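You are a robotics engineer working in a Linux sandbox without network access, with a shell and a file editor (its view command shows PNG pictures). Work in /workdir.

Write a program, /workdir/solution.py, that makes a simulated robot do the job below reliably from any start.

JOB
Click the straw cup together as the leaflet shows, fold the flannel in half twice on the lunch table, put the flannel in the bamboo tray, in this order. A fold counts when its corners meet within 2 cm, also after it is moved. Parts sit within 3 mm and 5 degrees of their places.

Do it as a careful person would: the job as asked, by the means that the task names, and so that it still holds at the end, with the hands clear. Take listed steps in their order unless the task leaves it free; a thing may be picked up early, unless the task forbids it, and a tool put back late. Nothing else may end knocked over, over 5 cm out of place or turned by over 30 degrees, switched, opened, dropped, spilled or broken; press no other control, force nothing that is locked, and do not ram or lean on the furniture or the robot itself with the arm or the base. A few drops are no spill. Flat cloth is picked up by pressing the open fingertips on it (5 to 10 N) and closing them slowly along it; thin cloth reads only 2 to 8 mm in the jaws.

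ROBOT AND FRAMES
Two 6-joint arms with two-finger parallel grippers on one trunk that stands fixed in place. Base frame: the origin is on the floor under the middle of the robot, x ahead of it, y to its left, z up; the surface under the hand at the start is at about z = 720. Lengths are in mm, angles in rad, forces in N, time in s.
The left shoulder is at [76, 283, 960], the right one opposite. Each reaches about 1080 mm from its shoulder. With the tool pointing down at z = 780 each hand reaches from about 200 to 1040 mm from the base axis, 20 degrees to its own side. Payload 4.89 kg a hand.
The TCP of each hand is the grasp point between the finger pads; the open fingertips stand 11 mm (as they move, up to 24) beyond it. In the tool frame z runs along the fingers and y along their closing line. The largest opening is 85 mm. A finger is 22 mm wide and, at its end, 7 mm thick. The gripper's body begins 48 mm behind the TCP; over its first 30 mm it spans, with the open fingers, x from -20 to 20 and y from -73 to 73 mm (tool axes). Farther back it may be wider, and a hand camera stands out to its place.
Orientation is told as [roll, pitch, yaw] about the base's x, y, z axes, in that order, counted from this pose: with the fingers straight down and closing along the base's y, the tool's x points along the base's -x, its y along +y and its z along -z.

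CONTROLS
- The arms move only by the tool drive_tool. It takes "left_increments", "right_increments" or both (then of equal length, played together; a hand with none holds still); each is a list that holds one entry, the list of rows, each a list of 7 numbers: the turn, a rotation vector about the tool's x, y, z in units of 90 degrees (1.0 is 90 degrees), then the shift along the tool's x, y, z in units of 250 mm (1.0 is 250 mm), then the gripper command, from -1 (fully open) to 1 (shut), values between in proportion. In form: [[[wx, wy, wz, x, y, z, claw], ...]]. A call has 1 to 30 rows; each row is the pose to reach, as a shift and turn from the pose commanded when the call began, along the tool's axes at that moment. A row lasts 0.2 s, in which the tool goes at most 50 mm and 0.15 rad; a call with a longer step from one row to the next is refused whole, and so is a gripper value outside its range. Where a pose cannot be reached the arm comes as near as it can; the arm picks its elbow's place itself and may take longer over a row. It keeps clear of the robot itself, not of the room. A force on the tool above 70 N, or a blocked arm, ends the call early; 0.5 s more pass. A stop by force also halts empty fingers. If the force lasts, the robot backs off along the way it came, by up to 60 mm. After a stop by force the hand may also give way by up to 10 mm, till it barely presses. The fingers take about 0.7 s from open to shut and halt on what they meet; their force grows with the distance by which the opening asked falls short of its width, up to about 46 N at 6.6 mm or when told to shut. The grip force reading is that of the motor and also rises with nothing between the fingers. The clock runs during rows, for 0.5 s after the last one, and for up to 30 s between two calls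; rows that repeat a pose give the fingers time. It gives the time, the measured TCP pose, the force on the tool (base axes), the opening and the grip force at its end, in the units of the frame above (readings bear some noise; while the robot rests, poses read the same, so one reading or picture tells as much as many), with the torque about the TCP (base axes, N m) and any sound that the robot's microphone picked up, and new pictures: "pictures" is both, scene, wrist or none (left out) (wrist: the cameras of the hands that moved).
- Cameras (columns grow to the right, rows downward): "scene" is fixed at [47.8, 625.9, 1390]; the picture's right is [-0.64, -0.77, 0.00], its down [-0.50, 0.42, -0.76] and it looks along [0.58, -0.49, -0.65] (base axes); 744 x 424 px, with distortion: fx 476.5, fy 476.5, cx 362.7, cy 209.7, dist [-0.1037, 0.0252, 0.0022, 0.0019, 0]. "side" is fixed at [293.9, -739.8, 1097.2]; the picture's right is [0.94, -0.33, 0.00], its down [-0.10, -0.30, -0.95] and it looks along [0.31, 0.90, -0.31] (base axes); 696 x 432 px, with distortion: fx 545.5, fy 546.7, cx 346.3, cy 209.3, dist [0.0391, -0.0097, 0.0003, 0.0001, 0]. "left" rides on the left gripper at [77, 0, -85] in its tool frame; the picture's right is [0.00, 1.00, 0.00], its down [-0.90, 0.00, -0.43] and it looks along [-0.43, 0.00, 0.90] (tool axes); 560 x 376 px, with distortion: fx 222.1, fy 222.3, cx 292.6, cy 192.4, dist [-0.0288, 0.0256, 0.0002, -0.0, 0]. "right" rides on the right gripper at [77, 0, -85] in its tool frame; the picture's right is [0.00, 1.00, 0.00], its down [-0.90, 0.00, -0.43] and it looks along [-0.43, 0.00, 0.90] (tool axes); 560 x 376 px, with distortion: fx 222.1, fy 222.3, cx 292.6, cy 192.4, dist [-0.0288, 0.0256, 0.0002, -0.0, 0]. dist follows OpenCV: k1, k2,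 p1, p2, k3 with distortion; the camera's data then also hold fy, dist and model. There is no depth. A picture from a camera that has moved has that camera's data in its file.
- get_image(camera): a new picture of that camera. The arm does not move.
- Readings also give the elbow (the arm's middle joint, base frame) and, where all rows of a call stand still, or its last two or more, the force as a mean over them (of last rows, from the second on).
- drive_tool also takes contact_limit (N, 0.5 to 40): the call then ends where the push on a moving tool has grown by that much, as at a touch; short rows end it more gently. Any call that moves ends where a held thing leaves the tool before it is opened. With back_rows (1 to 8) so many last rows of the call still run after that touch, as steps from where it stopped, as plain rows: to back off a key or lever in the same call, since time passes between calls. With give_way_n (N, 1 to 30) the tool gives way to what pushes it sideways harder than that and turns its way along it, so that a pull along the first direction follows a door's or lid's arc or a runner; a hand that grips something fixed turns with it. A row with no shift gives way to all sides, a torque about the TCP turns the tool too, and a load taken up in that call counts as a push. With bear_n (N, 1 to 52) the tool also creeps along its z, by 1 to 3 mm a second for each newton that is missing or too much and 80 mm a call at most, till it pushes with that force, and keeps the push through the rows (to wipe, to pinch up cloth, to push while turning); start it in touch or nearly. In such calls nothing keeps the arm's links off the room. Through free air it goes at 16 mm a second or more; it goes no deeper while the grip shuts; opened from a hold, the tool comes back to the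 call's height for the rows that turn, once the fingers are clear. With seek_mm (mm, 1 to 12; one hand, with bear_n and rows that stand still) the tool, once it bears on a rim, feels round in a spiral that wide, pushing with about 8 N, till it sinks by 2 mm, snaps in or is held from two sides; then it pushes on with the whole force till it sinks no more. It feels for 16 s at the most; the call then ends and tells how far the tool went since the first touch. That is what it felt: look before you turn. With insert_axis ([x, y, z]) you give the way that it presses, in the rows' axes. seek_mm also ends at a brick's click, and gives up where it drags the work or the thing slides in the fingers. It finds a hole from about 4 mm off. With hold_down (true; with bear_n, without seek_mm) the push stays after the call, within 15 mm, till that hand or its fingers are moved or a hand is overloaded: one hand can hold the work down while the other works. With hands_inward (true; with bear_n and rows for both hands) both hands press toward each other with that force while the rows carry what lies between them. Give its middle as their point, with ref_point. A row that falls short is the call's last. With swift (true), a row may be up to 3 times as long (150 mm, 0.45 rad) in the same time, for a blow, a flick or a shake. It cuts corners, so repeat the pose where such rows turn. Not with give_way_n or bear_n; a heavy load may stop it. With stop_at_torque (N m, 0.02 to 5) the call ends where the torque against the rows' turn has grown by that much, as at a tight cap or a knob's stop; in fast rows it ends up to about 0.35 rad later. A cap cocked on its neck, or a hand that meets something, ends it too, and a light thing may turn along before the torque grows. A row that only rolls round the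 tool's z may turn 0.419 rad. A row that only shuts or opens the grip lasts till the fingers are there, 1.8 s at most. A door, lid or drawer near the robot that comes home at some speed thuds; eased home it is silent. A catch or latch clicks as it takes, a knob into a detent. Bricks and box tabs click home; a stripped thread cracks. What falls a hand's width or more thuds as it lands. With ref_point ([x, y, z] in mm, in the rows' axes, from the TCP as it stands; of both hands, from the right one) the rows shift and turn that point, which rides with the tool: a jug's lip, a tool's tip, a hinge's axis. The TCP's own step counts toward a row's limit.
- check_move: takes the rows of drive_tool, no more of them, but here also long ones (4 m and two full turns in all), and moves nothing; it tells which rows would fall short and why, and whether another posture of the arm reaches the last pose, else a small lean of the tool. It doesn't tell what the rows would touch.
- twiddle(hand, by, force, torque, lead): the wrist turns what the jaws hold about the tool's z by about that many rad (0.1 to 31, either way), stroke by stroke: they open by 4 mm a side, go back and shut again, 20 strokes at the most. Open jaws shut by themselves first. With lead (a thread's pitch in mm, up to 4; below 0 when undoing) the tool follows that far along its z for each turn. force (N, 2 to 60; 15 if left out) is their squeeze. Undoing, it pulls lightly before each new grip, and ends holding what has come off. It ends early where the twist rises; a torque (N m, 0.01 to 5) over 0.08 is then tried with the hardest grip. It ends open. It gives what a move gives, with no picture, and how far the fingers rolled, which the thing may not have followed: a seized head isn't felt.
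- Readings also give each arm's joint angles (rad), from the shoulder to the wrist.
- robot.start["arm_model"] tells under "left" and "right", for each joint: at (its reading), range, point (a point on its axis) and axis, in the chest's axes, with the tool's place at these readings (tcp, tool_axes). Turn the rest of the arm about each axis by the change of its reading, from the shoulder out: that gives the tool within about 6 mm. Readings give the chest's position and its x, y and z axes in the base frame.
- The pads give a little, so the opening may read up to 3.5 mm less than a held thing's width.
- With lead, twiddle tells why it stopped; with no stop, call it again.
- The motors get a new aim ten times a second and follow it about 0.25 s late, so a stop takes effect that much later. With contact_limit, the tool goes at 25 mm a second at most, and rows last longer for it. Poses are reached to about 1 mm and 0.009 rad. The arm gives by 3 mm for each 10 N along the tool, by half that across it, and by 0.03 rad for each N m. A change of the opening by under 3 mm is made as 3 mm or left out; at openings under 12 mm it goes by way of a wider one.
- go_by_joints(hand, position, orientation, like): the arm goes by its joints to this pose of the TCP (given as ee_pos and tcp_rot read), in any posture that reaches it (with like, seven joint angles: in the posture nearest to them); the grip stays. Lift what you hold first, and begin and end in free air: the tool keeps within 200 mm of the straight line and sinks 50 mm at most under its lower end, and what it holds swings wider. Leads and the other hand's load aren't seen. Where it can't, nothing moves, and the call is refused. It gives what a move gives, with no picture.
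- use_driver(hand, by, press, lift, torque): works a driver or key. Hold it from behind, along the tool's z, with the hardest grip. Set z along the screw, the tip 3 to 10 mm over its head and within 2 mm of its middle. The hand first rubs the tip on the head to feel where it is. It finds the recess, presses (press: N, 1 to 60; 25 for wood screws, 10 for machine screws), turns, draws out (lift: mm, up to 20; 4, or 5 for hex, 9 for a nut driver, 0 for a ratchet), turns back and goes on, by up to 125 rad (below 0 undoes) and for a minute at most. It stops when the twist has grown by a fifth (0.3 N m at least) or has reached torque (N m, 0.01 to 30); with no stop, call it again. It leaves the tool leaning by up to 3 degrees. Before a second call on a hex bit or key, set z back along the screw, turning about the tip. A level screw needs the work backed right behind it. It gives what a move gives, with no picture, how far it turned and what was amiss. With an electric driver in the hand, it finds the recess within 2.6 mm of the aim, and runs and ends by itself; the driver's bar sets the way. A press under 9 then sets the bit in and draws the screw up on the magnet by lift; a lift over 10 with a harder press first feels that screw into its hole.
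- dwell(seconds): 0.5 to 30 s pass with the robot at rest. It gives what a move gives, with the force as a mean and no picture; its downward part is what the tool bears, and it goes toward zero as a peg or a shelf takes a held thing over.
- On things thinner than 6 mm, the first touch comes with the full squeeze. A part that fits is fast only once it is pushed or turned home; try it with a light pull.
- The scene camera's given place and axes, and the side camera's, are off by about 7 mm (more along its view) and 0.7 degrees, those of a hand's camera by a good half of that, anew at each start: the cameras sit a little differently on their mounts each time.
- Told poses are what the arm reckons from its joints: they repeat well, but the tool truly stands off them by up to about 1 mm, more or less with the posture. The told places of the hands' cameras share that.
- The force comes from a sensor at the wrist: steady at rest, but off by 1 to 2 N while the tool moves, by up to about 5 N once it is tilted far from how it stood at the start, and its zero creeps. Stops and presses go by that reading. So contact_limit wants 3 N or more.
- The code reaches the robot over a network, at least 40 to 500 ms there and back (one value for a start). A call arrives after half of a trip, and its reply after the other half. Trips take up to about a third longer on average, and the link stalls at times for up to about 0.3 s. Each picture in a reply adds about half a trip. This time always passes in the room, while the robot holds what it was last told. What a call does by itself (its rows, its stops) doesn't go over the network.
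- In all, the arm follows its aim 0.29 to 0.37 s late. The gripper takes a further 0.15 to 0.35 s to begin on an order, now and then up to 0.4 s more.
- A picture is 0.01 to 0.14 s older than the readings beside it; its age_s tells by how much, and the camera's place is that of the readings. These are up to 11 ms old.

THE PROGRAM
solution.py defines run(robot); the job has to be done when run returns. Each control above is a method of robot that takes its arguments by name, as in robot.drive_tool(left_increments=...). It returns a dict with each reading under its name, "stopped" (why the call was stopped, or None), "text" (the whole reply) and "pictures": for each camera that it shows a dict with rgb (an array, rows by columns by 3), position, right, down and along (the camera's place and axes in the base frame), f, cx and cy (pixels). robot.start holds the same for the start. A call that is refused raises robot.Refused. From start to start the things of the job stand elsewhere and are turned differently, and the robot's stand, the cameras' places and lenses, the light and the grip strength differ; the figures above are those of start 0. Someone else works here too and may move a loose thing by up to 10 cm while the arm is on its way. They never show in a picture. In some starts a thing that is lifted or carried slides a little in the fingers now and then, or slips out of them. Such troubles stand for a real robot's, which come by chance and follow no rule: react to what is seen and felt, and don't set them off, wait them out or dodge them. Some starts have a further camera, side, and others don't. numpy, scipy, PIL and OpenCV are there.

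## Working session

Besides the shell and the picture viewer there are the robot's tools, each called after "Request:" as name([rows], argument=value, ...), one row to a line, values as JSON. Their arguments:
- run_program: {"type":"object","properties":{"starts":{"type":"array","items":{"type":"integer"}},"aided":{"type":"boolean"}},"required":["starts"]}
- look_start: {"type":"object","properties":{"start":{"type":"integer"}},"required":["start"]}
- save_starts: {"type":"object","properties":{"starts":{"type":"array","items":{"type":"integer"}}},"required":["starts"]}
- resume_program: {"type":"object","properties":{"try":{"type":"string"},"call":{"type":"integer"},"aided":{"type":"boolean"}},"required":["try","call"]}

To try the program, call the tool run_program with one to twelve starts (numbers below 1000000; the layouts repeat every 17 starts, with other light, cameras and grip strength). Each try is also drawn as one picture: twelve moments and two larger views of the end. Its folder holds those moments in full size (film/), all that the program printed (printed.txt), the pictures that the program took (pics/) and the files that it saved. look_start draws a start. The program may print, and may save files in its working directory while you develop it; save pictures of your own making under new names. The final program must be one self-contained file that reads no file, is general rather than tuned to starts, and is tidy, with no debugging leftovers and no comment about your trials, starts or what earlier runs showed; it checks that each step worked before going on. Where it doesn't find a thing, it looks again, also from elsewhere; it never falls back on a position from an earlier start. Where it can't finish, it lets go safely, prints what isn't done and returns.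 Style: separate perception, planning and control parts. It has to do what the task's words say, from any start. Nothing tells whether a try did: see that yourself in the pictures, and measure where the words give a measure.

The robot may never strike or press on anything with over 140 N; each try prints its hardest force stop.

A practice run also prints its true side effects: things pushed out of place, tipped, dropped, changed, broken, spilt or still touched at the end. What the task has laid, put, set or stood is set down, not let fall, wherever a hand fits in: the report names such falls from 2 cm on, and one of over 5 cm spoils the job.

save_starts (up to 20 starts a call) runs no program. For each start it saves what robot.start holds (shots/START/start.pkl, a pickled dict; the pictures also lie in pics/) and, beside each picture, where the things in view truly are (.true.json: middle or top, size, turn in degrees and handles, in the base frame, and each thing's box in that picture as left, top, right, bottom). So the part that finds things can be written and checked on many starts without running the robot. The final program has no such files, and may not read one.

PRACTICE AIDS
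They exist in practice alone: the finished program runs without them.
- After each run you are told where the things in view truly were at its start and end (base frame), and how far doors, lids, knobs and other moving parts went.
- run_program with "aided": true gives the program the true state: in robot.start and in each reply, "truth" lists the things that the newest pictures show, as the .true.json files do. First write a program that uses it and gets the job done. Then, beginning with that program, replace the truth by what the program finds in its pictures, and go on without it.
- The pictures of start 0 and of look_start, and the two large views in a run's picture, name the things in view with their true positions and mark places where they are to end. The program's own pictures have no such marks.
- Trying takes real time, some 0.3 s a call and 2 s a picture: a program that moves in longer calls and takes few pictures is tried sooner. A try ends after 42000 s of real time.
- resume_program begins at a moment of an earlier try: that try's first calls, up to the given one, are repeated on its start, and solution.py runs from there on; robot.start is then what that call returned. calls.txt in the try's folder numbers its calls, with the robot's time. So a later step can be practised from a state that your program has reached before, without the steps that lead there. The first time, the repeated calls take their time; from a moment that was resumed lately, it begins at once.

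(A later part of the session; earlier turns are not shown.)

```bash
cd /workdir; cat src/c_parts.py src/d_table.py
```

```text
# ---------------------------------------------------------------------------
# Perception: the round parts
# ---------------------------------------------------------------------------

Outline = namedtuple('Outline', 'points pixels normals outer')


def meets_solid(kind, points, ways):
    """Which rays, given in the part's own frame, pass through its walls."""
    scale = 5
    solid = np.zeros((int(kind.height * scale) + 8, int(kind.radius * scale) + 8), np.uint8)
    cv2.fillPoly(solid, [np.round(np.array(kind.section) * scale + [0, 3]).astype(np.int32)], 1)
    solid = cv2.erode(solid, np.ones((5, 5), np.uint8))
    steps = np.arange(1, np.hypot(kind.height, 2 * kind.radius), 1.2)
    along = points[:, None] + ways[:, None] * steps[:, None]
    row = np.clip(along[..., 2] * scale + 3.5, 0, solid.shape[0] - 1).astype(int)
    column = np.clip(np.hypot(along[..., 0], along[..., 1]) * scale + .5, 0, solid.shape[1] - 1).astype(int)
    return solid[row, column].any(1)


def outline(body, view, lowest=0.0):
    """The edges that a body shows in a view; outer marks those against the background."""
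    axes = frame_on(body.axis)
    eye = (view.eye - body.foot) @ axes
    section = np.array(body.kind.section, float)
    sides = np.roll(section, -1, 0) - section
    faces = unit(sides[:, ::-1] * [1, -1])
    pieces = []
    for i, (r, h) in enumerate(section):
        if r > 0:
            t = np.linspace(0, 2 * np.pi, max(20, int(2.5 * r)), endpoint=False)
            out = np.column_stack([np.cos(t), np.sin(t), 0 * t])
            points = r * out + h * Z
            before, after = (f[0] * out + f[1] * Z for f in (faces[i - 1], faces[i]))
            a, b = (((eye - points) * n).sum(1) > 0 for n in (before, after))
            keep = (a != b) | (a & b & (i in body.kind.creases))
            pieces.append((points[keep], np.cross(Z, out)[keep], (before + after)[keep]))
        if abs(faces[i, 0]) > .1 and r > 0:
            grazing = (r - faces[i, 1] * (eye[2] - h) / faces[i, 0]) / max(np.hypot(*eye[:2]), 1e-6)
            for sign in (1, -1) if abs(grazing) < 1 else ():
                out = towards(heading(eye) + sign * np.degrees(np.arccos(grazing)))
                count = int(np.ceil(np.linalg.norm(sides[i]) / 2.5))
                way = sides[i, 0] * out + sides[i, 1] * Z
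                points = r * out + h * Z + np.outer((np.arange(count) + .5) / count, way)
                normal = faces[i, 0] * out + faces[i, 1] * Z
                pieces.append((points, np.tile(unit(way), (count, 1)), np.tile(normal, (count, 1))))
    points, tangents, normals = (np.vstack(p) for p in zip(*pieces))
    rays = unit(eye - points)
    keep = (points[:, 2] >= lowest) & ~meets_solid(body.kind, points, rays)
    outer = ~meets_solid(body.kind, points, -rays)
    points, tangents, normals = body.foot + points @ axes.T, tangents @ axes.T, normals @ axes.T
    pixels = view.project(points)
    across = unit(view.project(points + .1 * tangents) - pixels)[:, ::-1] * [1, -1]
    across *= np.sign((across * (view.project(points + .1 * normals) - pixels)).sum(1) + 1e-12)[:, None]
    keep &= (pixels > 12).all(1) & (pixels < view.size - 12).all(1) & ~view.behind_hand(points)
    return Outline(points[keep], pixels[keep], across[keep], outer[keep])


def find_edges(body, view, reach, lowest):
    """For the body's outline: the model points, the edges found near them, their normals, weights.

    A wide reach looks for the border of the part's colour, a narrow one for the sharpest step.
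    """
    kind, line = body.kind, outline(body, view, lowest)
    mask = view.mask(kind)
    offsets = np.arange(-reach - 1, reach + 1.01, .25 if reach < 3 else .5)
    across = line.pixels[:, None] + line.normals[:, None] * offsets[:, None]
    if reach >= 3 and not kind.contrast:
        profile = view.sample(cv2.GaussianBlur(mask, (0, 0), 1), across)
        step = (profile[:, :-4] - profile[:, 4:]) * line.outer[:, None]
        enough = .25
    else:
        along = line.normals[:, None, ::-1] * [.8, -.8]
        profile = np.stack([sum(view.sample(view.rgb[..., c], across + k * along) for k in (-1, 0, 1)) / 3
                            for c in range(3)], -1)
        change, offsets, enough = profile[:, :-6] - profile[:, 6:], offsets[1:-1], .07
        if kind.contrast:
            step = change @ kind.contrast
        else:
            inside = np.maximum(*(view.sample(mask, line.pixels - k * line.normals) for k in (1.5, 3)))
            outside = view.sample(mask, line.pixels + 3.5 * line.normals)
            step = np.linalg.norm(change, axis=-1) * (~line.outer | (inside > .3) & (outside < .7))[:, None]
    offsets = offsets[2:-2]
    best = np.argmax(step * np.exp(-.5 * (offsets / reach) ** 2), 1).clip(1, len(offsets) - 2)
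    rows = np.arange(len(best))
    for _ in range(4):      # climb to the top of that peak
        best = (best + np.argmax([step[rows, best + k] for k in (-1, 0, 1)], 0) - 1).clip(1, len(offsets) - 2)
    left, top, right = (step[rows, best + k] for k in (-1, 0, 1))
    good = (top > enough) & (top >= left) & (top >= right)
    shift = offsets[best] + (offsets[1] - offsets[0]) * (left - right) / (2 * (left - 2 * top + right) - 1e-9)
    found = line.pixels + line.normals * shift[:, None]
    return line.points[good], found[good], line.normals[good], np.minimum(top[good] / (4 * enough), 1)


@dataclass
class Guess:
    """A body with the doubt about it: shifts (mm) and turns (degrees) about a pivot, along given axes."""
    body: Body
    shift: tuple
    turn: tuple = (0, 0, 0)
    axes: np.ndarray = None
    pivot: float = None
    lowest: float = None

    def __post_init__(self):
        kind = self.body.kind
        self.axes = np.eye(3) if self.axes is None else self.axes
        self.pivot = kind.height / 2 if self.pivot is None else self.pivot
        self.lowest = self.body.lowest_seen if self.lowest is None else self.lowest
        self.doubt = np.r_[self.shift, np.radians(self.turn)]
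        self.free = self.doubt > 0

    def varied(self, values):
        change = np.zeros(6)
        change[self.free] = values * self.doubt[self.free]
        axis = Rotation.from_rotvec(self.axes @ change[3:]).apply(self.body.axis)
        pivot = self.body.point(self.pivot) + self.axes @ change[:3]
        return Body(self.body.kind, pivot - axis * self.pivot, axis)


def moved_along(points, old, new):
    """Points on a body after it has moved from one place to another."""
    swing = Rotation.from_rotvec(np.cross(old.axis, new.axis)).as_matrix()
    return new.foot + (points - old.foot) @ swing.T


def fit(guesses, views, reaches=(8, 4, 2, 1.2), calibrate=False):
    """Move the guessed bodies onto their edges; with calibrate, the camera's mount is found too."""
    camera = views[0].camera
    mount_doubt = np.r_[2.5, 2.5, 6, [.005] * 3]
    ends = np.cumsum([0] + [g.free.sum() for g in guesses])
    values = np.r_[np.zeros(ends[-1]), camera.mount / mount_doubt if calibrate else []]

    def bodies(v):
        return [g.varied(v[a:b]) for g, a, b in zip(guesses, ends, ends[1:])]

    for reach in reaches:
        before = bodies(values)
        edges = [[find_edges(b, view, reach, g.lowest) for view in views] for b, g in zip(before, guesses)]
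        spread = max(.35, reach / 4)

        def errors(v):
            mount = v[ends[-1]:] * mount_doubt if calibrate else None
            out = [v]
            for old, new, found in zip(before, bodies(v), edges):
                for view, (points, pixels, normals, weights) in zip(views, found):
                    off = ((view.project(moved_along(points, old, new), mount) - pixels) * normals).sum(1) / spread
                    out.append(.5 * weights * np.sign(off) * np.sqrt(np.log1p(off ** 2)))
            return np.concatenate(out)

        values = least_squares(errors, values, method='lm', diff_step=None, max_nfev=12 * (len(values) + 1),
                               xtol=1e-3, ftol=1e-3).x
        if calibrate:
            camera.mount = values[ends[-1]:] * mount_doubt
    return bodies(values)


def sharpness(body, view, lowest):
    """The share of the body's outline that lies on edges in the picture."""
    points, found, normals, weights = find_edges(body, view, 1.2, lowest)
    close = np.abs(((view.project(points) - found) * normals).sum(1)) < 1.2
    return (np.minimum(2 * weights, 1) * close).sum() / max(len(outline(body, view, lowest).points), 1)


def agreement(body, views, lowest=None):
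    """Near 1 where the part's colour fills the body's outline and stops there; a pale part must show sharp edges."""
    kind = body.kind
    lowest = body.lowest_seen if lowest is None else lowest
    points = body.coloured_surface(max(2.5, kind.radius / 6), lowest)
    total = weight = 0.0
    for view in views:
        pixels, mask = view.project(points), view.mask(kind)
        others = np.max([view.mask(k) for k in (HOLDER,) + PARTS if k is not kind and k is not LINER], 0)
        in_sight = (pixels > 3).all(1) & (pixels < view.size - 3).all(1) & ~view.behind_hand(points)
        seen = in_sight & (view.sample(others, pixels) < .5)
        line = outline(body, view, lowest)
        if seen.mean() > .2 and line.outer.sum() > 5:
            around = line.pixels[line.outer] + 3.5 * line.normals[line.outer]
            score = view.sample(mask, pixels[seen]).mean() - view.sample(mask, around).mean()
            if kind.contrast:
                score = min(2 * score, sharpness(body, view, lowest))
            total, weight = total + seen.mean() * score, weight + seen.mean()
    return total / max(weight, .4 * len(views))


def colour_fill(body, views):
    """A quick measure of how well the part's colour marks a body's place."""
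    points = body.coloured_surface(max(4, body.kind.radius / 3), body.lowest_seen)
    around = points + (points - body.middle) * [.7, .7, 0]
    return sum(view.sample(view.mask(body.kind), view.project(points)).mean()
               - .5 * view.sample(view.mask(body.kind), view.project(around)).mean() for view in views)


def colour_patches(kind, view):
    """The middles of the largest patches in a part's colour."""
    mask = (view.mask(kind) * view.clear).astype(np.uint8)
    if kind is LINER:       # the fringes of the other parts are as pale as it is
        mask = cv2.morphologyEx(mask, cv2.MORPH_OPEN, np.ones((5, 5)))
    mask = cv2.morphologyEx(mask, cv2.MORPH_CLOSE, np.ones((3, 3)))
    _, _, stats, centres = cv2.connectedComponentsWithStats(mask)
    areas = stats[1:, cv2.CC_STAT_AREA]
    return [centres[i + 1] for i in np.argsort(-areas)[:6] if areas[i] >= 12]


def standing_at(kind, view, pixel, level):
    heights = {(kind.hidden + kind.height) / 2, (kind.coloured + kind.height) / 2}
    return [Body(kind, view.on_level(pixel, level + height) - height * Z, Z) for height in heights]


def lying_at(kind, view, pixel, level):
    if kind in (HOLDER, BAND, LID):
        return []
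    middle = view.on_level(pixel, level + kind.radius)
    return [Body(kind, middle - axis * kind.height / 2, axis) for axis in map(towards, range(0, 360, 15))]


def best_fit(guesses, views, count):
    """The agreement and the body for the best of the most promising guesses."""
    ranked = sorted(guesses, key=lambda guess: -colour_fill(guess.body, views))
    bodies = [(fit([guess], views)[0], guess.lowest) for guess in ranked[:count]]
    scored = [(agreement(body, views, lowest), body) for body, lowest in bodies]
    return max(scored + [(0.0, None)], key=lambda pair: pair[0])


def search(kind, views, allowed, last_seen=None):
    """The place, among those allowed, at which the loose part best explains all views; or None."""
    bodies = [body for view in views for pixel in colour_patches(kind, view) for place in (standing_at, lying_at)
              for body in place(kind, view, pixel, BOARD_THICKNESS / 2) if allowed(body.middle)]
    bodies += [last_seen] if last_seen else []
    score, best = best_fit([Guess(b, (15, 15, 4), (6, 6, 0)) for b in bodies if not b.lying], views, 3)
    lying_score, lying = best_fit([Guess(b, (15, 15, 4), (8, 8, 20)) for b in bodies if b.lying], views, 3)
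    if lying_score > .25:
        both_ways = [Body(kind, lying.middle + sign * lying.axis * (shift - kind.height / 2), sign * lying.axis)
                     for sign in (1, -1) for shift in (-.1 * kind.height, 0, .1 * kind.height)]
        lying_score, lying = best_fit([Guess(b, (15, 15, 4), (8, 8, 10)) for b in both_ways], views, 6)
    if lying_score > score + .03:
        score, best = lying_score, lying
    return best if score > .4 else None


def search_seated(kind, views, allowed):
    """Like search, for a part that is in its seat in the cup."""
    guesses = [Guess(body, (15, 15, 0)) for view in views for pixel in colour_patches(kind, view)
               for body in standing_at(kind, view, pixel, kind.seat) if allowed(body.middle)]
    score, best = best_fit(guesses, views, 4)
    return best if score > .4 else None


def settled(body, level=None):
    """A guess that takes a nearly upright part to stand on the table or the board; the straw may lean in its stand."""
    if level is None and body.tilt < 5:
        level = min((0.0, BOARD_THICKNESS), key=lambda z: abs(z - body.foot[2]))
    if level is None or body.lying:
        return Guess(body, (10, 10, 3), (8, 8, 8))
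    lean = 2 * (body.kind is STRAW)
    return Guess(Body(body.kind, at(body.point(body.kind.height * .7), level), Z), (10, 10, 0), (lean, lean, 0))


def fit_in_hand(held, view):
    """Where the fingers really hold a part, which may have slid down in them; both are given in the tool frame."""
    kind, expected = held.kind, held.carried(view.tcp, view.tool_axes)
    held_at = {'axes': view.tool_axes, 'pivot': kind.grip_at + 5, 'lowest': 0}
    doubt = ((1, .7, 2), (1.5, 1, 0)) if kind is STRAW else ((1.5, .2, 2), (.3, 2.5, 0))
    reaches = (8, 4, 2, 1.2) if kind is STRAW else (4, 2, 1.2)
    bodies = [fit([Guess(replace(expected, foot=expected.point(-slide)), *doubt, **held_at)], [view], reaches)[0]
              for slide in (0, 4, 8, 12)]
    body = bodies[np.argmax([sharpness(b, view, 0) + .1 * (b is bodies[0]) for b in bodies])]
    if kind is STRAW:
        tip = replace(body, kind=replace(STRAW, section=((0, 0), (4, 0), (4, 12), (0, 12))))
        tip, = fit([Guess(tip, (0, 0, 0), (1, 4, 0), **held_at)], [view], (10, 4, 2, 1.2))
        body = replace(tip, kind=STRAW)
    return body.seen_from(view.tcp, view.tool_axes)


def handle_points(holder, angle):
    """Points along both handles, for handles that point at this angle."""
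    radii, heights = np.transpose(HANDLE_LOOP)
    return np.vstack([holder.foot + np.outer(radii, sign * towards(angle)) + np.outer(heights, Z) for sign in (1, -1)])


def handle_heading(holder, views):
    angles = np.arange(-90, 90, 1.5)
    points = np.array([handle_points(holder, a) for a in angles])
    scores = sum(view.sample(cv2.GaussianBlur(view.mask(HOLDER), (0, 0), 2), view.project(points)).sum(1)
                 for view in views)
    return float(angles[np.argmax(scores)])


# ---------------------------------------------------------------------------
# Perception: table, board, tray and flannel
# ---------------------------------------------------------------------------

Rectangle = namedtuple('Rectangle', 'centre heading corners')
Tip = namedtuple('Tip', 'place inward fault')


def seen_from_above(view, image, centre, size, step, angle=0):
    """The image laid out on the level of centre (rows along angle), where it is valid, and the places."""
    rows, columns = (np.arange(-s / 2, s / 2 + step / 2, step) for s in size)
    places = centre + rows[:, None, None] * towards(angle) + columns[None, :, None] * towards(angle + 90)
    pixels = view.project(places).astype(np.float32)
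    laid_out = cv2.remap(image.astype(np.float32), pixels, None, cv2.INTER_LINEAR)
    valid = cv2.remap(view.clear.astype(np.float32), pixels, None, cv2.INTER_LINEAR) > .99
    return laid_out, valid, places


def find_table_edge(view):
    """x of the table's near edge, where the dark floor meets the light top; or None."""
    light, valid, places = seen_from_above(view, view.value, at((400, view.eye[1]), 0), (500, 700), 1)
    rows = np.flatnonzero(valid.mean(1) > .5)
    if len(rows) < 120:
        return None
    profile = np.array([np.percentile(light[r][valid[r]], 65) for r in rows])
    rise = np.convolve(profile, np.r_[np.ones(50), np.full(6, 9), np.full(6, -9), -np.ones(50)] / 104, 'valid')
    return float(places[rows[np.argmax(rise) + 56], 0, 0]) if rise.max() > .15 else None


def find_rectangle(views, sides, near, spread):
    """The rectangle with these sides whose edges show best within spread of a place; or None."""
    step, best, best_score = 2.5, None, .42
    half = np.round(np.array(sides) / 2 / step).astype(int)
    size = [2 * spread + 1.2 * max(sides)] * 2
    for angle in np.arange(0, 90 if sides[0] == sides[1] else 180, 2.5):
        strength, seen = np.zeros(2, object), 0
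        for view in views:
            tone, valid, places = seen_from_above(view, np.log(view.rgb.mean(2) + .05), near, size, step, angle)
            valid = cv2.erode(valid.astype(np.float32), np.ones((5, 5)))
            slopes = [np.abs(cv2.Sobel(tone, cv2.CV_32F, k, 1 - k)) / 8 for k in (0, 1)]
            for k in (0, 1):
                strength[k] = strength[k] + np.clip((slopes[k] - slopes[1 - k]) / .05, 0, 1) * valid
            seen = seen + valid
        scores = []
        for k in (0, 1):
            box = (int(1.7 * half[1 - k]) | 1, 3)[::1 - 2 * k]
            line = cv2.blur(strength[k], box) / np.maximum(cv2.blur(seen, box), .35)
            scores += [np.roll(line, s * half[k], k) for s in (1, -1)]
        score = np.sqrt(np.clip(scores, 0, 1)).mean(0) ** 2 * (np.linalg.norm(places - near, axis=-1) < spread)
        if score.max() > best_score:
            centre = places.reshape(-1, 3)[np.argmax(score)]
            corners = [centre + a * sides[0] / 2 * towards(angle) + b * sides[1] / 2 * towards(angle + 90)
                       for a, b in ((1, 1), (-1, 1), (-1, -1), (1, -1))]
            best, best_score = Rectangle(centre, float(angle), np.array(corners)), score.max()
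    return best


def strays(places, outline):
    """How far each of the places lies off a closed outline."""
    polygon = outline[:, :2].astype(np.float32)
    return np.abs([cv2.pointPolygonTest(polygon, (float(x), float(y)), True) for x, y, _ in places])


class Patch:
    """The flannel's outline as seen from above."""

    def __init__(self, border, whole):
        self.border, self.whole = border, whole
        flat = border[:, :2].astype(np.float32)
        moments = cv2.moments(flat)
        self.area = moments['m00']
        self.centre = np.array([moments['m10'] / self.area, moments['m01'] / self.area, 0])
        _, self.extents, angle = cv2.minAreaRect(flat)
        self.heading = wrap(angle, 90)

    def corners(self):
        """Near left, near right, far right and far left corner, from lines through its four sides."""
        tips = [self.border[np.argmax(self.border @ towards(self.heading + a))] for a in (135, -135, -45, 45)]
        lines = []
        for a, b in zip(tips, np.roll(tips, -1, 0)):
            length, way = distance(a, b), unit(b - a)
            along, off = (self.border - a) @ way, (self.border - a) @ np.cross(Z, way)
            on_side = (along > .08 * length) & (along < .92 * length) & (np.abs(off) < 35)
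            if on_side.sum() < 10:
                return np.array(tips)
            dx, dy, x, y = cv2.fitLine(self.border[on_side, :2].astype(np.float32), cv2.DIST_L1, 0, .01, .01).ravel()
            lines.append((dy, -dx, dx * y - dy * x))
        crossings = np.cross(np.roll(lines, 1, 0), lines)
        return crossings / (crossings[:, 2:] + 1e-12) * [1, 1, 0]

    def outermost(self, outward, depth):
        """The tip of the outline in a direction; sideways it is the middle of all within a depth of that."""
        reach = self.border @ outward
        middle = self.border[reach > reach.max() - depth].mean(0)
        return middle + (reach.max() - middle @ outward) * outward

    def sides(self):
        """Lengths of the near, right, far and left side."""
        corners = self.corners()
        return np.linalg.norm(np.roll(corners, -1, 0) - corners, axis=1)

    def raggedness(self):
        """How far the outline strays from its four straight sides."""
        corners = self.corners()
        return max(strays(self.border[::4], corners).max(), strays(corners, self.border).max())

    def moved_onto(self, part, spin):
        """This outline, turned by about spin and shifted so that it runs through the places of a part of it."""
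        def moved(pose):
            return (self.border - self.centre) @ turn(Z, pose[2]).T + at(pose, 0)

        fit = minimize(lambda pose: strays(part[::3], moved(pose)).sum(), at(part.mean(0), spin), method='Powell')
        return Patch(moved(fit.x), True)

    def is_neat(self, folds):
        """Tells whether it is the outline of the whole cloth, folded in half so many times."""
        share, sides = self.area / CLOTH_SIDE ** 2, self.sides()
        if folds == 0:
            return share > .92 and np.abs(sides - CLOTH_SIDE).max() < 25 and self.raggedness() < 22
        if folds == 1:
            return share < .6 and np.all(np.abs(sides - CLOTH_SIDE * np.array([1.02, .49] * 2)) < [32, 19] * 2)
        return .2 < share < .34 and max(self.extents) < .66 * CLOTH_SIDE

    def tips(self, arm_length=40):
        """Pointed places of the outline; a true corner has little fault: straight arms, nearly square."""
        count = len(self.border)
        k = int(arm_length * count / np.linalg.norm(np.diff(self.border, axis=0), axis=1).sum())
        before, after = (unit(np.roll(self.border, shift, 0) - self.border) for shift in (k, -k))
        inward = unit(before + after)
        opening = np.degrees(np.arccos((before * after).sum(1).clip(-1, 1)))
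        polygon, found = self.border[:, :2].astype(np.float32), []
        for i in np.argsort(opening)[:(opening < 135).sum()]:
            probe = self.border[i] + 8 * inward[i]
            if (cv2.pointPolygonTest(polygon, (float(probe[0]), float(probe[1])), False) > 0
                    and all(distance(self.border[i], t.place) > 45 for t in found)):
                bend = sum(np.std((self.border[(i + sign * np.arange(k)) % count] - self.border[i])
                                  @ np.cross(Z, way[i])) for sign, way in ((-1, before), (1, after)))
                found.append(Tip(self.border[i], inward[i], 8 * bend + max(0, abs(opening[i] - 82) - 15)))
        return found

    def hem_length(self, a, b):
        """The shorter way round the outline's hull between two places."""
        hull = cv2.convexHull(self.border[:, :2].astype(np.float32))[:, 0]
        walked = np.r_[0, np.cumsum(np.linalg.norm(np.roll(hull, -1, 0) - hull, axis=1))]
        start, end = (walked[np.argmin(np.linalg.norm(hull - p[:2], axis=1))] for p in (a, b))
        return abs(wrap(end - start, walked[-1]))

    def corner_pairs(self, side):
        """Pairs of tips, those first that may be the two ends of one hem and lie toward a side."""
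        def doubt(pair):
            surplus = self.hem_length(pair[0].place, pair[1].place) - CLOTH_SIDE
            return max(2 * surplus, -.25 * surplus) + sum(t.fault - .1 * t.place @ side for t in pair)

        return sorted((pair for pair in combinations(self.tips(), 2)
                       if distance(pair[0].place, pair[1].place) > 90), key=doubt)


def find_flannel(view, table_edge, level=3.0):
    """The largest patch in the flannel's colour on the table; or None."""
    smooth = cv2.GaussianBlur(view.rgb, (0, 0), .7)
    yellow = (1 - smooth[..., 2] / np.maximum(smooth[..., 1], .02)) * ((view.hue > 15) & (view.hue < 68))
    laid_out, valid, places = seen_from_above(view, yellow * (view.value > .25),
                                              at((table_edge + BRINK + 230, view.eye[1]), level), (460, 1100), 1)
    core = cv2.erode(((laid_out > .44) & valid).astype(np.uint8), np.ones((15, 15))) > 0
    if core.sum() < 2500:
        return None
    threshold = (np.median(laid_out[core]) + np.median(laid_out[valid & (laid_out < .4) & (laid_out > .05)])) / 2
    mask = cv2.morphologyEx(((laid_out > threshold) & valid).astype(np.uint8), cv2.MORPH_OPEN,
                            cv2.getStructuringElement(cv2.MORPH_ELLIPSE, (7, 7)))
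    borders = cv2.findContours(mask, cv2.RETR_EXTERNAL, cv2.CHAIN_APPROX_NONE)[0]
    columns, rows = max(borders, key=cv2.contourArea)[:, 0].T
    at_limit = cv2.erode(valid.astype(np.uint8), np.ones((7, 7)))[rows, columns] == 0
    return Patch(places[rows, columns] * [1, 1, 0], whole=at_limit.sum() < 10)
```

```bash
cd /workdir; cat src/e_plan.py src/g_control.py src/j_run.py
```

```text
# ---------------------------------------------------------------------------
# Planning: where things are, and how the hand gets at them
# ---------------------------------------------------------------------------

Way = namedtuple('Way', 'place axes opening', defaults=(None, None, None))


class Scene:
    """What is known of the table."""

    def __init__(self):
        self.edge = None        # x of the table's near edge
        self.board = None
        self.stand = None       # foot of the straw's stand
        self.handles = 0.0      # heading of the holder's handles
        self.bodies = {}        # by kind, wherever they were last seen
        self.in_cup = []        # kinds that have been fitted

    def may_hold_a_part(self, place):
        left_end = self.board.corners[:, 1].max() + 230 if self.board else 300
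        return self.edge < place[0] < self.edge + 445 and -850 < place[1] < left_end

    def inset(self, points):
        """How far these points lie inside the board's outline."""
        local = (np.atleast_2d(points) - self.board.centre) @ turn(Z, self.board.heading)
        return (np.array(BOARD_SIDES) / 2 - np.abs(local[:, :2])).min(1)

    def level(self, points):
        """Height of the table or the board under these points."""
        return BOARD_THICKNESS * (self.inset(points) > -3)

    def sure_level(self, body):
        """Height of what a part stands on, or None near the board's edge."""
        inset = self.inset(body.middle)[0]
        return BOARD_THICKNESS if inset > 18 else 0.0 if inset < -18 - body.kind.radius else None

    def move_board(self, board):
        if self.stand is not None:
            spin = turn(Z, wrap(board.heading - self.board.heading, 180))
            self.stand = at(board.centre + spin @ (self.stand - self.board.centre), 0)
        self.board = board

    def place_cup(self, place):
        for kind in [HOLDER] + self.in_cup:
            self.bodies[kind] = Body(kind, at(place, kind.seat), Z)

    def lose(self, kind):
        self.in_cup.remove(kind)
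        del self.bodies[kind]

    def board_edge(self):
        corners = self.board.corners
        return np.vstack([np.linspace(a, b, 70) for a, b in zip(corners, np.roll(corners, -1, 0))])

    def obstacles(self, *without):
        points = [body.surface() for kind, body in self.bodies.items() if kind not in without]
        if HOLDER in self.bodies and HOLDER not in without:
            points += [handle_points(self.bodies[HOLDER], self.handles + a) for a in (-7, 0, 7)]
        if self.stand is not None:
            points.append([self.stand + 10 * towards(a) + STAND_TOP * Z for a in range(0, 360, 30)])
        return np.vstack(points)

    @property
    def cup(self):
        return self.bodies[HOLDER].foot

    @property
    def cup_face(self):
        """The part by which the cup is best known from above."""
        return next((kind for kind in (LID, LINER) if kind in self.in_cup), HOLDER)

    @property
    def cup_top(self):
        return max([HANDLE_TOP] + [kind.seat + kind.height for kind in self.in_cup])

    @property
    def free_spot(self):
        """A place beside the board that is free once the holder has left it."""
        return np.array([self.edge + 210, self.board.corners[:, 1].max() + 100, 0])

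    @property
    def cloth_line(self):
        """y of the middle of the free strip between the board and the tray."""
        return self.board.corners[:, 1].max() + 197


def attitude(axes, azimuth):
    """Tool axes as a lean (rotation vector) and a yaw within half a turn of the azimuth."""
    lean = unit(np.cross(-Z, axes[:, 2])) * np.radians(angle_between(-Z, axes[:, 2]))
    upright = Rotation.from_rotvec(-lean).as_matrix() @ axes
    return lean, azimuth + wrap(heading(-upright[:, 0]) - azimuth)


def nearest_yaw(closing_line, wanted):
    """The yaw nearest to the wanted one at which the fingers close along a line."""
    return wanted + wrap(heading(closing_line) - 90 - wanted, 180)


def overreach(way, base):
    """How much too far from the arm's base a pose lies."""
    wrist = way.place - WRIST_LENGTH * way.axes[:, 2] - at(base, SHOULDER_LEVEL)
    return max(0.0, np.hypot(*wrist[:2]) - np.sqrt(max(WRIST_REACH ** 2 - wrist[2] ** 2, 0)))


def within_reach(way, base):
    return way._replace(place=way.place + overreach(way, base) * unit(base - at(way.place, 0)))


def camera_above(place, height, yaw):
    return Way(at(place, height) - pointing_down(yaw) @ CAMERA_PLACE, pointing_down(yaw), WIDE_OPEN)


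def camera_on(place, height, base):
    """The pose that shows a place clear of the fingers, from as nearly above as the arm reaches."""
    eye = at(base + unit(at(place, 0) - base) * min(distance(place, base), 750), height)
    ray = at(place, 0) - eye
    axes = turn(np.cross(-Z, ray), angle_between(-Z, ray)) @ leaned(pointing_down(0), X, 8)
    return Way(eye - axes @ CAMERA_PLACE, axes, WIDE_OPEN)


def clearance(scene, obstacles, place, axes, gap):
    """Room around the hand; room above the table or the board counts fourfold."""
    boxes = hand_boxes(gap)
    local = (obstacles - place) @ axes
    local = local[((local > boxes[:, 0].min(0) - 15) & (local < boxes[:, 1].max(0) + 15)).all(1)]
    outside = np.maximum(boxes[:, None, 0] - local, local - boxes[:, None, 1])
    around = np.linalg.norm(outside.clip(0), axis=2) + outside.max(2).clip(max=0)
    corners = place + box_corners(boxes).reshape(-1, 3) @ axes.T
    return min(around.min(initial=15), 4 * (corners[:, 2] - scene.level(corners)).min())


def passing_height(obstacles, start, end, below, radius=55):
    """Lowest level for the TCP between two places, for a hand or load that reaches so far below it."""
    way = at(end, 0) - at(start, 0)
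    offsets = (obstacles - start) * [1, 1, 0]
    off = np.linalg.norm(offsets - np.outer((offsets @ way / max(way @ way, 1)).clip(0, 1), way), axis=1)
    needed = obstacles[:, 2] + np.select([off < radius + 10, off < 125], [below + 12, -35], -1e3)
    return max(needed.max(), below + 22)


def grasps_from_the_top(body):
    kind = body.kind
    swing = turn(np.cross(Z, body.axis), body.tilt)
    place = body.point(kind.grip_at + finger_reach(kind.grip_width) + (2 if kind is BAND and body.tilt > 5 else 0))
    return [Way(place, swing @ pointing_down(yaw), kind.opening) for yaw in range(-180, 180, 5)]


def by_the_handle(place, yaw):
    """The pose for the handle that points along the yaw, with the holder's foot at a place under the camera."""
    lift = HOLDER.grip_at + finger_reach(HOLDER.grip_width)
    return Way(place + HANDLE_MIDDLE * towards(yaw) + lift * Z, pointing_down(yaw))


def grasps_from_the_side(scene, body):
    """Across a lying part, with the wrist leaned toward its top end."""
    kind = body.kind
    spot, top_end = body.point(kind.grip_at + 10), heading(body.axis)
    skews = (0,) if kind is STRAW else (0, -10, 10)     # the straw's collar is too short for the pads to square it
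    grasps = []
    for lean, flip, skew, play in product((22, 32), (180, 0), skews, (18, 11)):
        axes = leaned(pointing_down(top_end + flip + skew), towards(top_end + skew), lean)
        lowest = scene.level(spot)[0] + 2 + 11 * np.sin(np.radians(lean))
        depth = min(10, spot[2] - lowest) / np.cos(np.radians(lean))
        grasps.append(Way(spot + axes[:, 2] * (depth - finger_reach(kind.grip_width)), axes, kind.grip_width + play))
    return grasps


def grasps_across(scene, body):
    """Straight down on a lying part, only to move it."""
    kind = body.kind
    width = 8 if kind is STRAW else kind.grip_width
    spots = [body.point(share * kind.height) for share in ((.2, .35, .5, .65) if kind is STRAW else (.5,))]
    return [Way(at(spot, max(scene.level(spot)[0] + 2, spot[2] - 10) + finger_reach(width)),
                pointing_down(heading(body.axis) + flip), width + play)
            for spot, flip, play in product(spots, (180, 0), (18, 11))]


def plan_grasp(scene, body, base, wanted_yaw):
    """The grasp with most room for the hand, on the way in too, that lies nearest to the wanted yaw."""
    kind, azimuth = body.kind, heading(body.foot - base)
    obstacles = scene.obstacles(kind)
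    if body.surface()[:, 2].min() < BOARD_THICKNESS / 2:
        obstacles = np.vstack([obstacles, scene.board_edge()])
    obstacles = obstacles[np.linalg.norm(obstacles - body.middle, axis=1) < 280]

    def room(grasp):
        return min(clearance(scene, obstacles, grasp.place - grasp.axes[:, 2] * back, grasp.axes, gap)
                   for back, gap in [(0, min(kind.grip_width, grasp.opening - 11))]
                   + [(back, grasp.opening) for back in (0, 25, 50, 100)])

    def merit(grasp):
        askew = abs(grasp.axes[:, 1] @ body.axis)
        return (min(room(grasp), 5 if body.lying else 12) - 15 * askew - .3 * overreach(grasp, base)
                - .004 * abs(attitude(grasp.axes, azimuth)[1] - wanted_yaw))

    def best(grasps):
        return max((g for g in grasps if abs(attitude(g.axes, azimuth)[1] - azimuth) < 160), key=merit)

    if kind is HOLDER:
        return best(by_the_handle(body.foot, scene.handles + flip)._replace(opening=kind.opening) for flip in (0, 180))
    if not body.lying:
        return best(grasps_from_the_top(body))
    direct, across = best(grasps_from_the_side(scene, body)), best(grasps_across(scene, body))
    return across if room(direct) < min(1, room(across) - 2) else direct


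def fitting_attitudes(scene, held, base):
    """Tool axes that hold the part upright over the cup, the best first."""
    cup, kind = scene.cup, held.kind
    azimuth, obstacles = heading(cup - base), scene.obstacles(kind)
    axis = pointing_down(0) @ held.axis
    upright = turn(np.cross(axis, Z), angle_between(axis, Z)) @ pointing_down(0)

    def merit(axes):
        place = at(cup, kind.seat) - axes @ held.foot
        room = min(clearance(scene, obstacles, place, axes, gap) for gap in (kind.grip_width, kind.opening))
        wrist_inward = -axes[:, 2] @ towards(azimuth + 180)
        return min(room, 12) - 6 * abs(wrist_inward) - .02 * abs(attitude(axes, azimuth)[1] - azimuth)

    options = [turn(Z, yaw) @ upright for yaw in range(0, 360, 15)]
    return sorted((a for a in options if abs(attitude(a, azimuth)[1] - azimuth) < 150), key=merit, reverse=True)


def assembly_spot(scene):
    """A free place near the table's edge, to the right of the board, where the cup is out of the way."""
    obstacles = scene.obstacles(HOLDER)
    right_end = scene.board.corners[:, 1].min()
    spots = [np.array([scene.edge + ahead, right_end - aside, 0]) for ahead in (100, 85) for aside in (60, 90, 120, 30)]
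    return max(spots, key=lambda spot: min(np.linalg.norm((obstacles - spot)[:, :2], axis=1).min(), 105))


# ---------------------------------------------------------------------------
# Control
# ---------------------------------------------------------------------------

class Arm:
    """One arm: its readings, the pose last commanded, and its simple moves."""

    def __init__(self, rig, side):
        self.rig, self.side, self.camera = rig, side, Camera()
        self.base = at(rig.robot.start['arm_model'][side]['point'][0], 0)
        self.aim = Way(self.tcp, self.tool_axes, WIDE_OPEN)

    def reading(self, name):
        return np.array(self.rig.readings[f'{self.side}_{name}'], float)

    @property
    def tcp(self):
        return self.reading('ee_pos') - self.rig.table_height * Z

    @property
    def tool_axes(self):
        return Rotation.from_euler('xyz', self.reading('tcp_rot')).as_matrix() @ pointing_down(0)

    @property
    def gap(self):
        return float(self.reading('finger_gap'))

    @property
    def force(self):
        return self.reading('contact_force')

    @property
    def laden(self):
        return self.gap > 1.5 and self.reading('grip_force') > 4

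    @property
    def yaw(self):
        return attitude(self.aim.axes, heading(self.aim.place - self.base))[1]

    def take_pose_as_aim(self):
        self.aim = Way(self.tcp, self.tool_axes, self.aim.opening)

    def row(self, way):
        turning = Rotation.from_matrix(self.aim.axes.T @ way.axes).as_rotvec() / (np.pi / 2)
        shift = (way.place - self.aim.place) @ self.aim.axes / 250
        return [float(v) for v in (*turning, *shift, np.clip(1 - 2 * way.opening / WIDE_OPEN, -1, 1))]

    def between(self, start, end, count):
        """Poses from one to another, turning the way that the wrist's last joint allows."""
        (lean, yaw), (last_lean, last_yaw) = (attitude(w.axes, heading(w.place - self.base)) for w in (start, end))
        return [Way(start.place + t * (end.place - start.place),
                    Rotation.from_rotvec(lean + t * (last_lean - lean)).as_matrix()
                    @ pointing_down(yaw + t * (last_yaw - yaw)), end.opening)
                for t in np.arange(1, count + 1) / count]

    def rows_needed(self, start, end, step):
        axes = [start.axes] + [way.axes for way in self.between(start, end, 6)]
        turning = 6 * max(Rotation.from_matrix(a.T @ b).magnitude() for a, b in zip(axes, axes[1:]))
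        return max(1, int(np.ceil(max(np.linalg.norm(end.place - start.place) / step, turning / .135))))

    def can_reach(self, *ways):
        rows, start = [], self.aim
        for way in ways:
            way = way._replace(opening=self.aim.opening)
            rows += [self.row(w) for w in self.between(start, way, 4)]
            start = way
        return 'short' not in self.rig.robot.check_move(**{f'{self.side}_increments': [rows]})['text']

    def go(self, *ways, **options):
        return self.rig.drive({self: ways}, **options)

    def look(self, *ways, **options):
        """Move, come to rest and take a picture."""
        self.go(*(ways or [Way()]), hold=2, pictures='wrist', **options)
        return View(self.rig.pictures[self.side], self.camera, self.rig.table_height,
                    self.tcp, self.tool_axes, self.gap)

    def risen(self, level):
        return within_reach(self.aim._replace(place=at(self.aim.place, max(level, self.aim.place[2]))), self.base)

    def over_to(self, way, level=TRAVEL_LEVEL):
        """The ways that rise to a level, cross, and come down to a pose, or as near to it as the arm reaches."""
        level = max(level, min(self.aim.place[2], way.place[2]))
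        above = way._replace(place=at(way.place, max(level, way.place[2])))
        return [self.risen(level), within_reach(above, self.base), within_reach(way, self.base)]

    def shift(self, by, **options):
        return self.go(Way(self.aim.place + by), **options)

    def touch(self, place, force, step=4):
        """Move toward a place; tells whether something was met on the way."""
        return self.go(Way(place), step=step, contact_limit=force)

    def centre(self, point, target):
        """Bring a point of the tool frame exactly above a target."""
        for _ in range(3):
            error = (target - self.tcp - self.tool_axes @ point) * [1, 1, 0]
            if np.linalg.norm(error) < .25:
                break
            self.shift(error, hold=1)

    def press(self, force, resting, until):
        """Push down, by steps, till the force has grown this much or a condition holds; then ease off."""
        start = self.tcp[2]
        for share in (.5, .8, 1, 1, 1):
            missing = share * force - (self.force[2] - resting)
            if until() or start - self.tcp[2] > 9 or (share == 1 and missing < 2):
                break
            self.shift(-GIVE * abs(self.aim.axes[2, 2]).clip(.5) * max(missing, 2) * Z, step=3, hold=1)
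        for _ in range(3):
            if self.force[2] - resting > 4:
                self.shift(GIVE * (self.force[2] - resting) * Z)

    def tap_for_hole(self, rim, depth):
        """Set a long part down at ever more places around, where dragging its tip would only swing it.

        rim is the hand's level when the tip meets the rim. It ends where the tip goes past that, by depth at most.
        """
        middle = self.aim.place
        around = [radius * towards(angle) for radius, step in ((1.8, 60), (3.6, 30)) for angle in range(0, 360, step)]
        for offset in [0 * X] + around:
            self.go(Way(at(self.aim.place, rim + 4)), Way(at(middle + offset, rim + 4)), hold=1)
            if not self.touch(at(middle + offset, rim - depth), 3.5, step=1.5) or self.tcp[2] < rim - 9:
                return

    def feel_for_hole(self):
        self.go(Way(), hold=2, bear_n=12, seek_mm=4, insert_axis=[float(v) for v in -Z @ self.aim.axes])
        self.shift(Z * GIVE * max(self.force[2], 0))
        self.take_pose_as_aim()

    def let_go(self):
        """Set down whatever the fingers hold, open them and rise."""
        if self.aim.opening == WIDE_OPEN and self.tcp[2] > TRAVEL_LEVEL:
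            return
        self.take_pose_as_aim()
        if self.laden:
            self.go(Way(at(self.aim.place, 28)), step=4, contact_limit=5, lenient=True)
        self.go(Way(opening=min(self.gap + 24, WIDE_OPEN)), hold=2, lenient=True)
        self.go(self.risen(TRAVEL_LEVEL), step=25, lenient=True)


class Rig:
    """The robot: plays ways as rows, for one arm or both together."""

    def __init__(self, robot):
        self.robot, self.readings, self.pictures = robot, robot.start, {}
        self.table_height, self.clicks = TABLE_HEIGHT, 0
        self.left, self.right = Arm(self, 'left'), Arm(self, 'right')

    def set_table_level(self, z):
        self.table_height += z
        for arm in (self.left, self.right):
            arm.aim = arm.aim._replace(place=arm.aim.place - z * Z)

    def drive(self, paths, step=45, hold=0, pictures=None, lenient=False, **options):
        """Tells whether the move was stopped; a stop that the options do not ask for is a Trouble."""
        poses = {arm: [arm.aim] for arm in paths}
        for ways in zip(*paths.values()):
            ends = {arm: Way(*(old if new is None else new for old, new in zip(poses[arm][-1], way)))
                    for arm, way in zip(paths, ways)}
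            count = max(arm.rows_needed(poses[arm][-1], ends[arm], step) for arm in paths)
            for arm in paths:
                poses[arm] += arm.between(poses[arm][-1], ends[arm], count)
        poses = {arm: rows[1:] + rows[-1:] * hold for arm, rows in poses.items()}
        while any(poses.values()):
            count = min(self._rows_for_a_call(arm, rows) for arm, rows in poses.items())
            wanted = {'pictures': pictures} if pictures and all(len(rows) == count for rows in poses.values()) else {}
            stopped = self._play({arm: rows[:count] for arm, rows in poses.items()}, lenient, **options, **wanted)
            loosened = re.search(r'row (\d+).*left the tool', str(stopped))
            if loosened:        # whether the hold is lost is told by the opening, after the move
                return self.drive({arm: rows[max(int(loosened[1]) - 1, 0):] for arm, rows in poses.items()},
                                  step, 0, pictures, lenient, **options)
            if stopped and not (options or lenient):
                raise Trouble(f'a move was stopped: {stopped}')
            if stopped:
                return True
            poses = {arm: rows[count:] for arm, rows in poses.items()}
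        return False

    @staticmethod
    def _rows_for_a_call(arm, rows):
        turned = [Rotation.from_matrix(arm.aim.axes.T @ way.axes).magnitude() for way in rows[:30]]
        return next((i for i, angle in enumerate(turned) if angle > 2.9), len(turned))

    def _play(self, poses, lenient, **options):
        rows = {f'{arm.side}_increments': [[arm.row(way) for way in ways]] for arm, ways in poses.items()}
        try:
            reply = self.robot.drive_tool(**rows, **options)
        except self.robot.Refused as refusal:
            raise Trouble(f'a move was refused: {refusal}') from refusal
        self.readings, self.pictures = reply, reply.get('pictures', {})
        self.clicks += any(sound in str(reply.get('heard', '')) for sound in ('snap', 'click'))
        for arm, ways in poses.items():
            arm.aim = ways[-1]
        short = [arm for arm in poses if f'{arm.side} hand out of reach' in reply['text']]
        for arm in poses:
            adrift = np.linalg.norm(arm.force) < 2.5 and np.linalg.norm(arm.tcp - arm.aim.place) > 2
            if reply['stopped'] or short or adrift:
                arm.take_pose_as_aim()
        if short and not lenient:
            raise Trouble(f'the {short[0].side} hand does not reach')
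        return reply['stopped'] or bool(short)


def persist(rig, step, tries, recover=None):
    """Run a step till it ends without a Trouble; after one, the hands let go and recover prepares the next go."""
    for attempt in range(tries):
        try:
            if attempt and recover:
                recover()
            return step()
        except Trouble:
            for arm in (rig.left, rig.right):
                arm.let_go()
            if attempt == tries - 1:
                raise


# ---------------------------------------------------------------------------
# The whole job
# ---------------------------------------------------------------------------

def run(robot):
    rig, scene = Rig(robot), Scene()
    lookout = Lookout(rig, scene)
    cup, flannel = CupJob(rig, scene, lookout), FlannelJob(rig, scene)
    steps = (('find the things', lookout.survey, 2, True),
             ('clear the holder out of the way', cup.clear_the_strip, 1, True),
             ('click the cup together', cup.assemble, 1, False),
             ('fold the flannel twice', flannel.fold, 1, True),
             ('put the flannel in the tray', flannel.put_in_tray, 1, True))
    rig.left.go(*rig.left.over_to(Way(np.array([560.0, 330, 335]), pointing_down(0), WIDE_OPEN)), lenient=True)
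    for index, (name, step, tries, needed_later) in enumerate(steps):
        try:
            persist(rig, step, tries)
        except Trouble as trouble:
            print(f'Not done: {name} ({trouble}).')
            if needed_later:
                for later in steps[index + 1:]:
                    print(f'Not done: {later[0]}.')
                return
```

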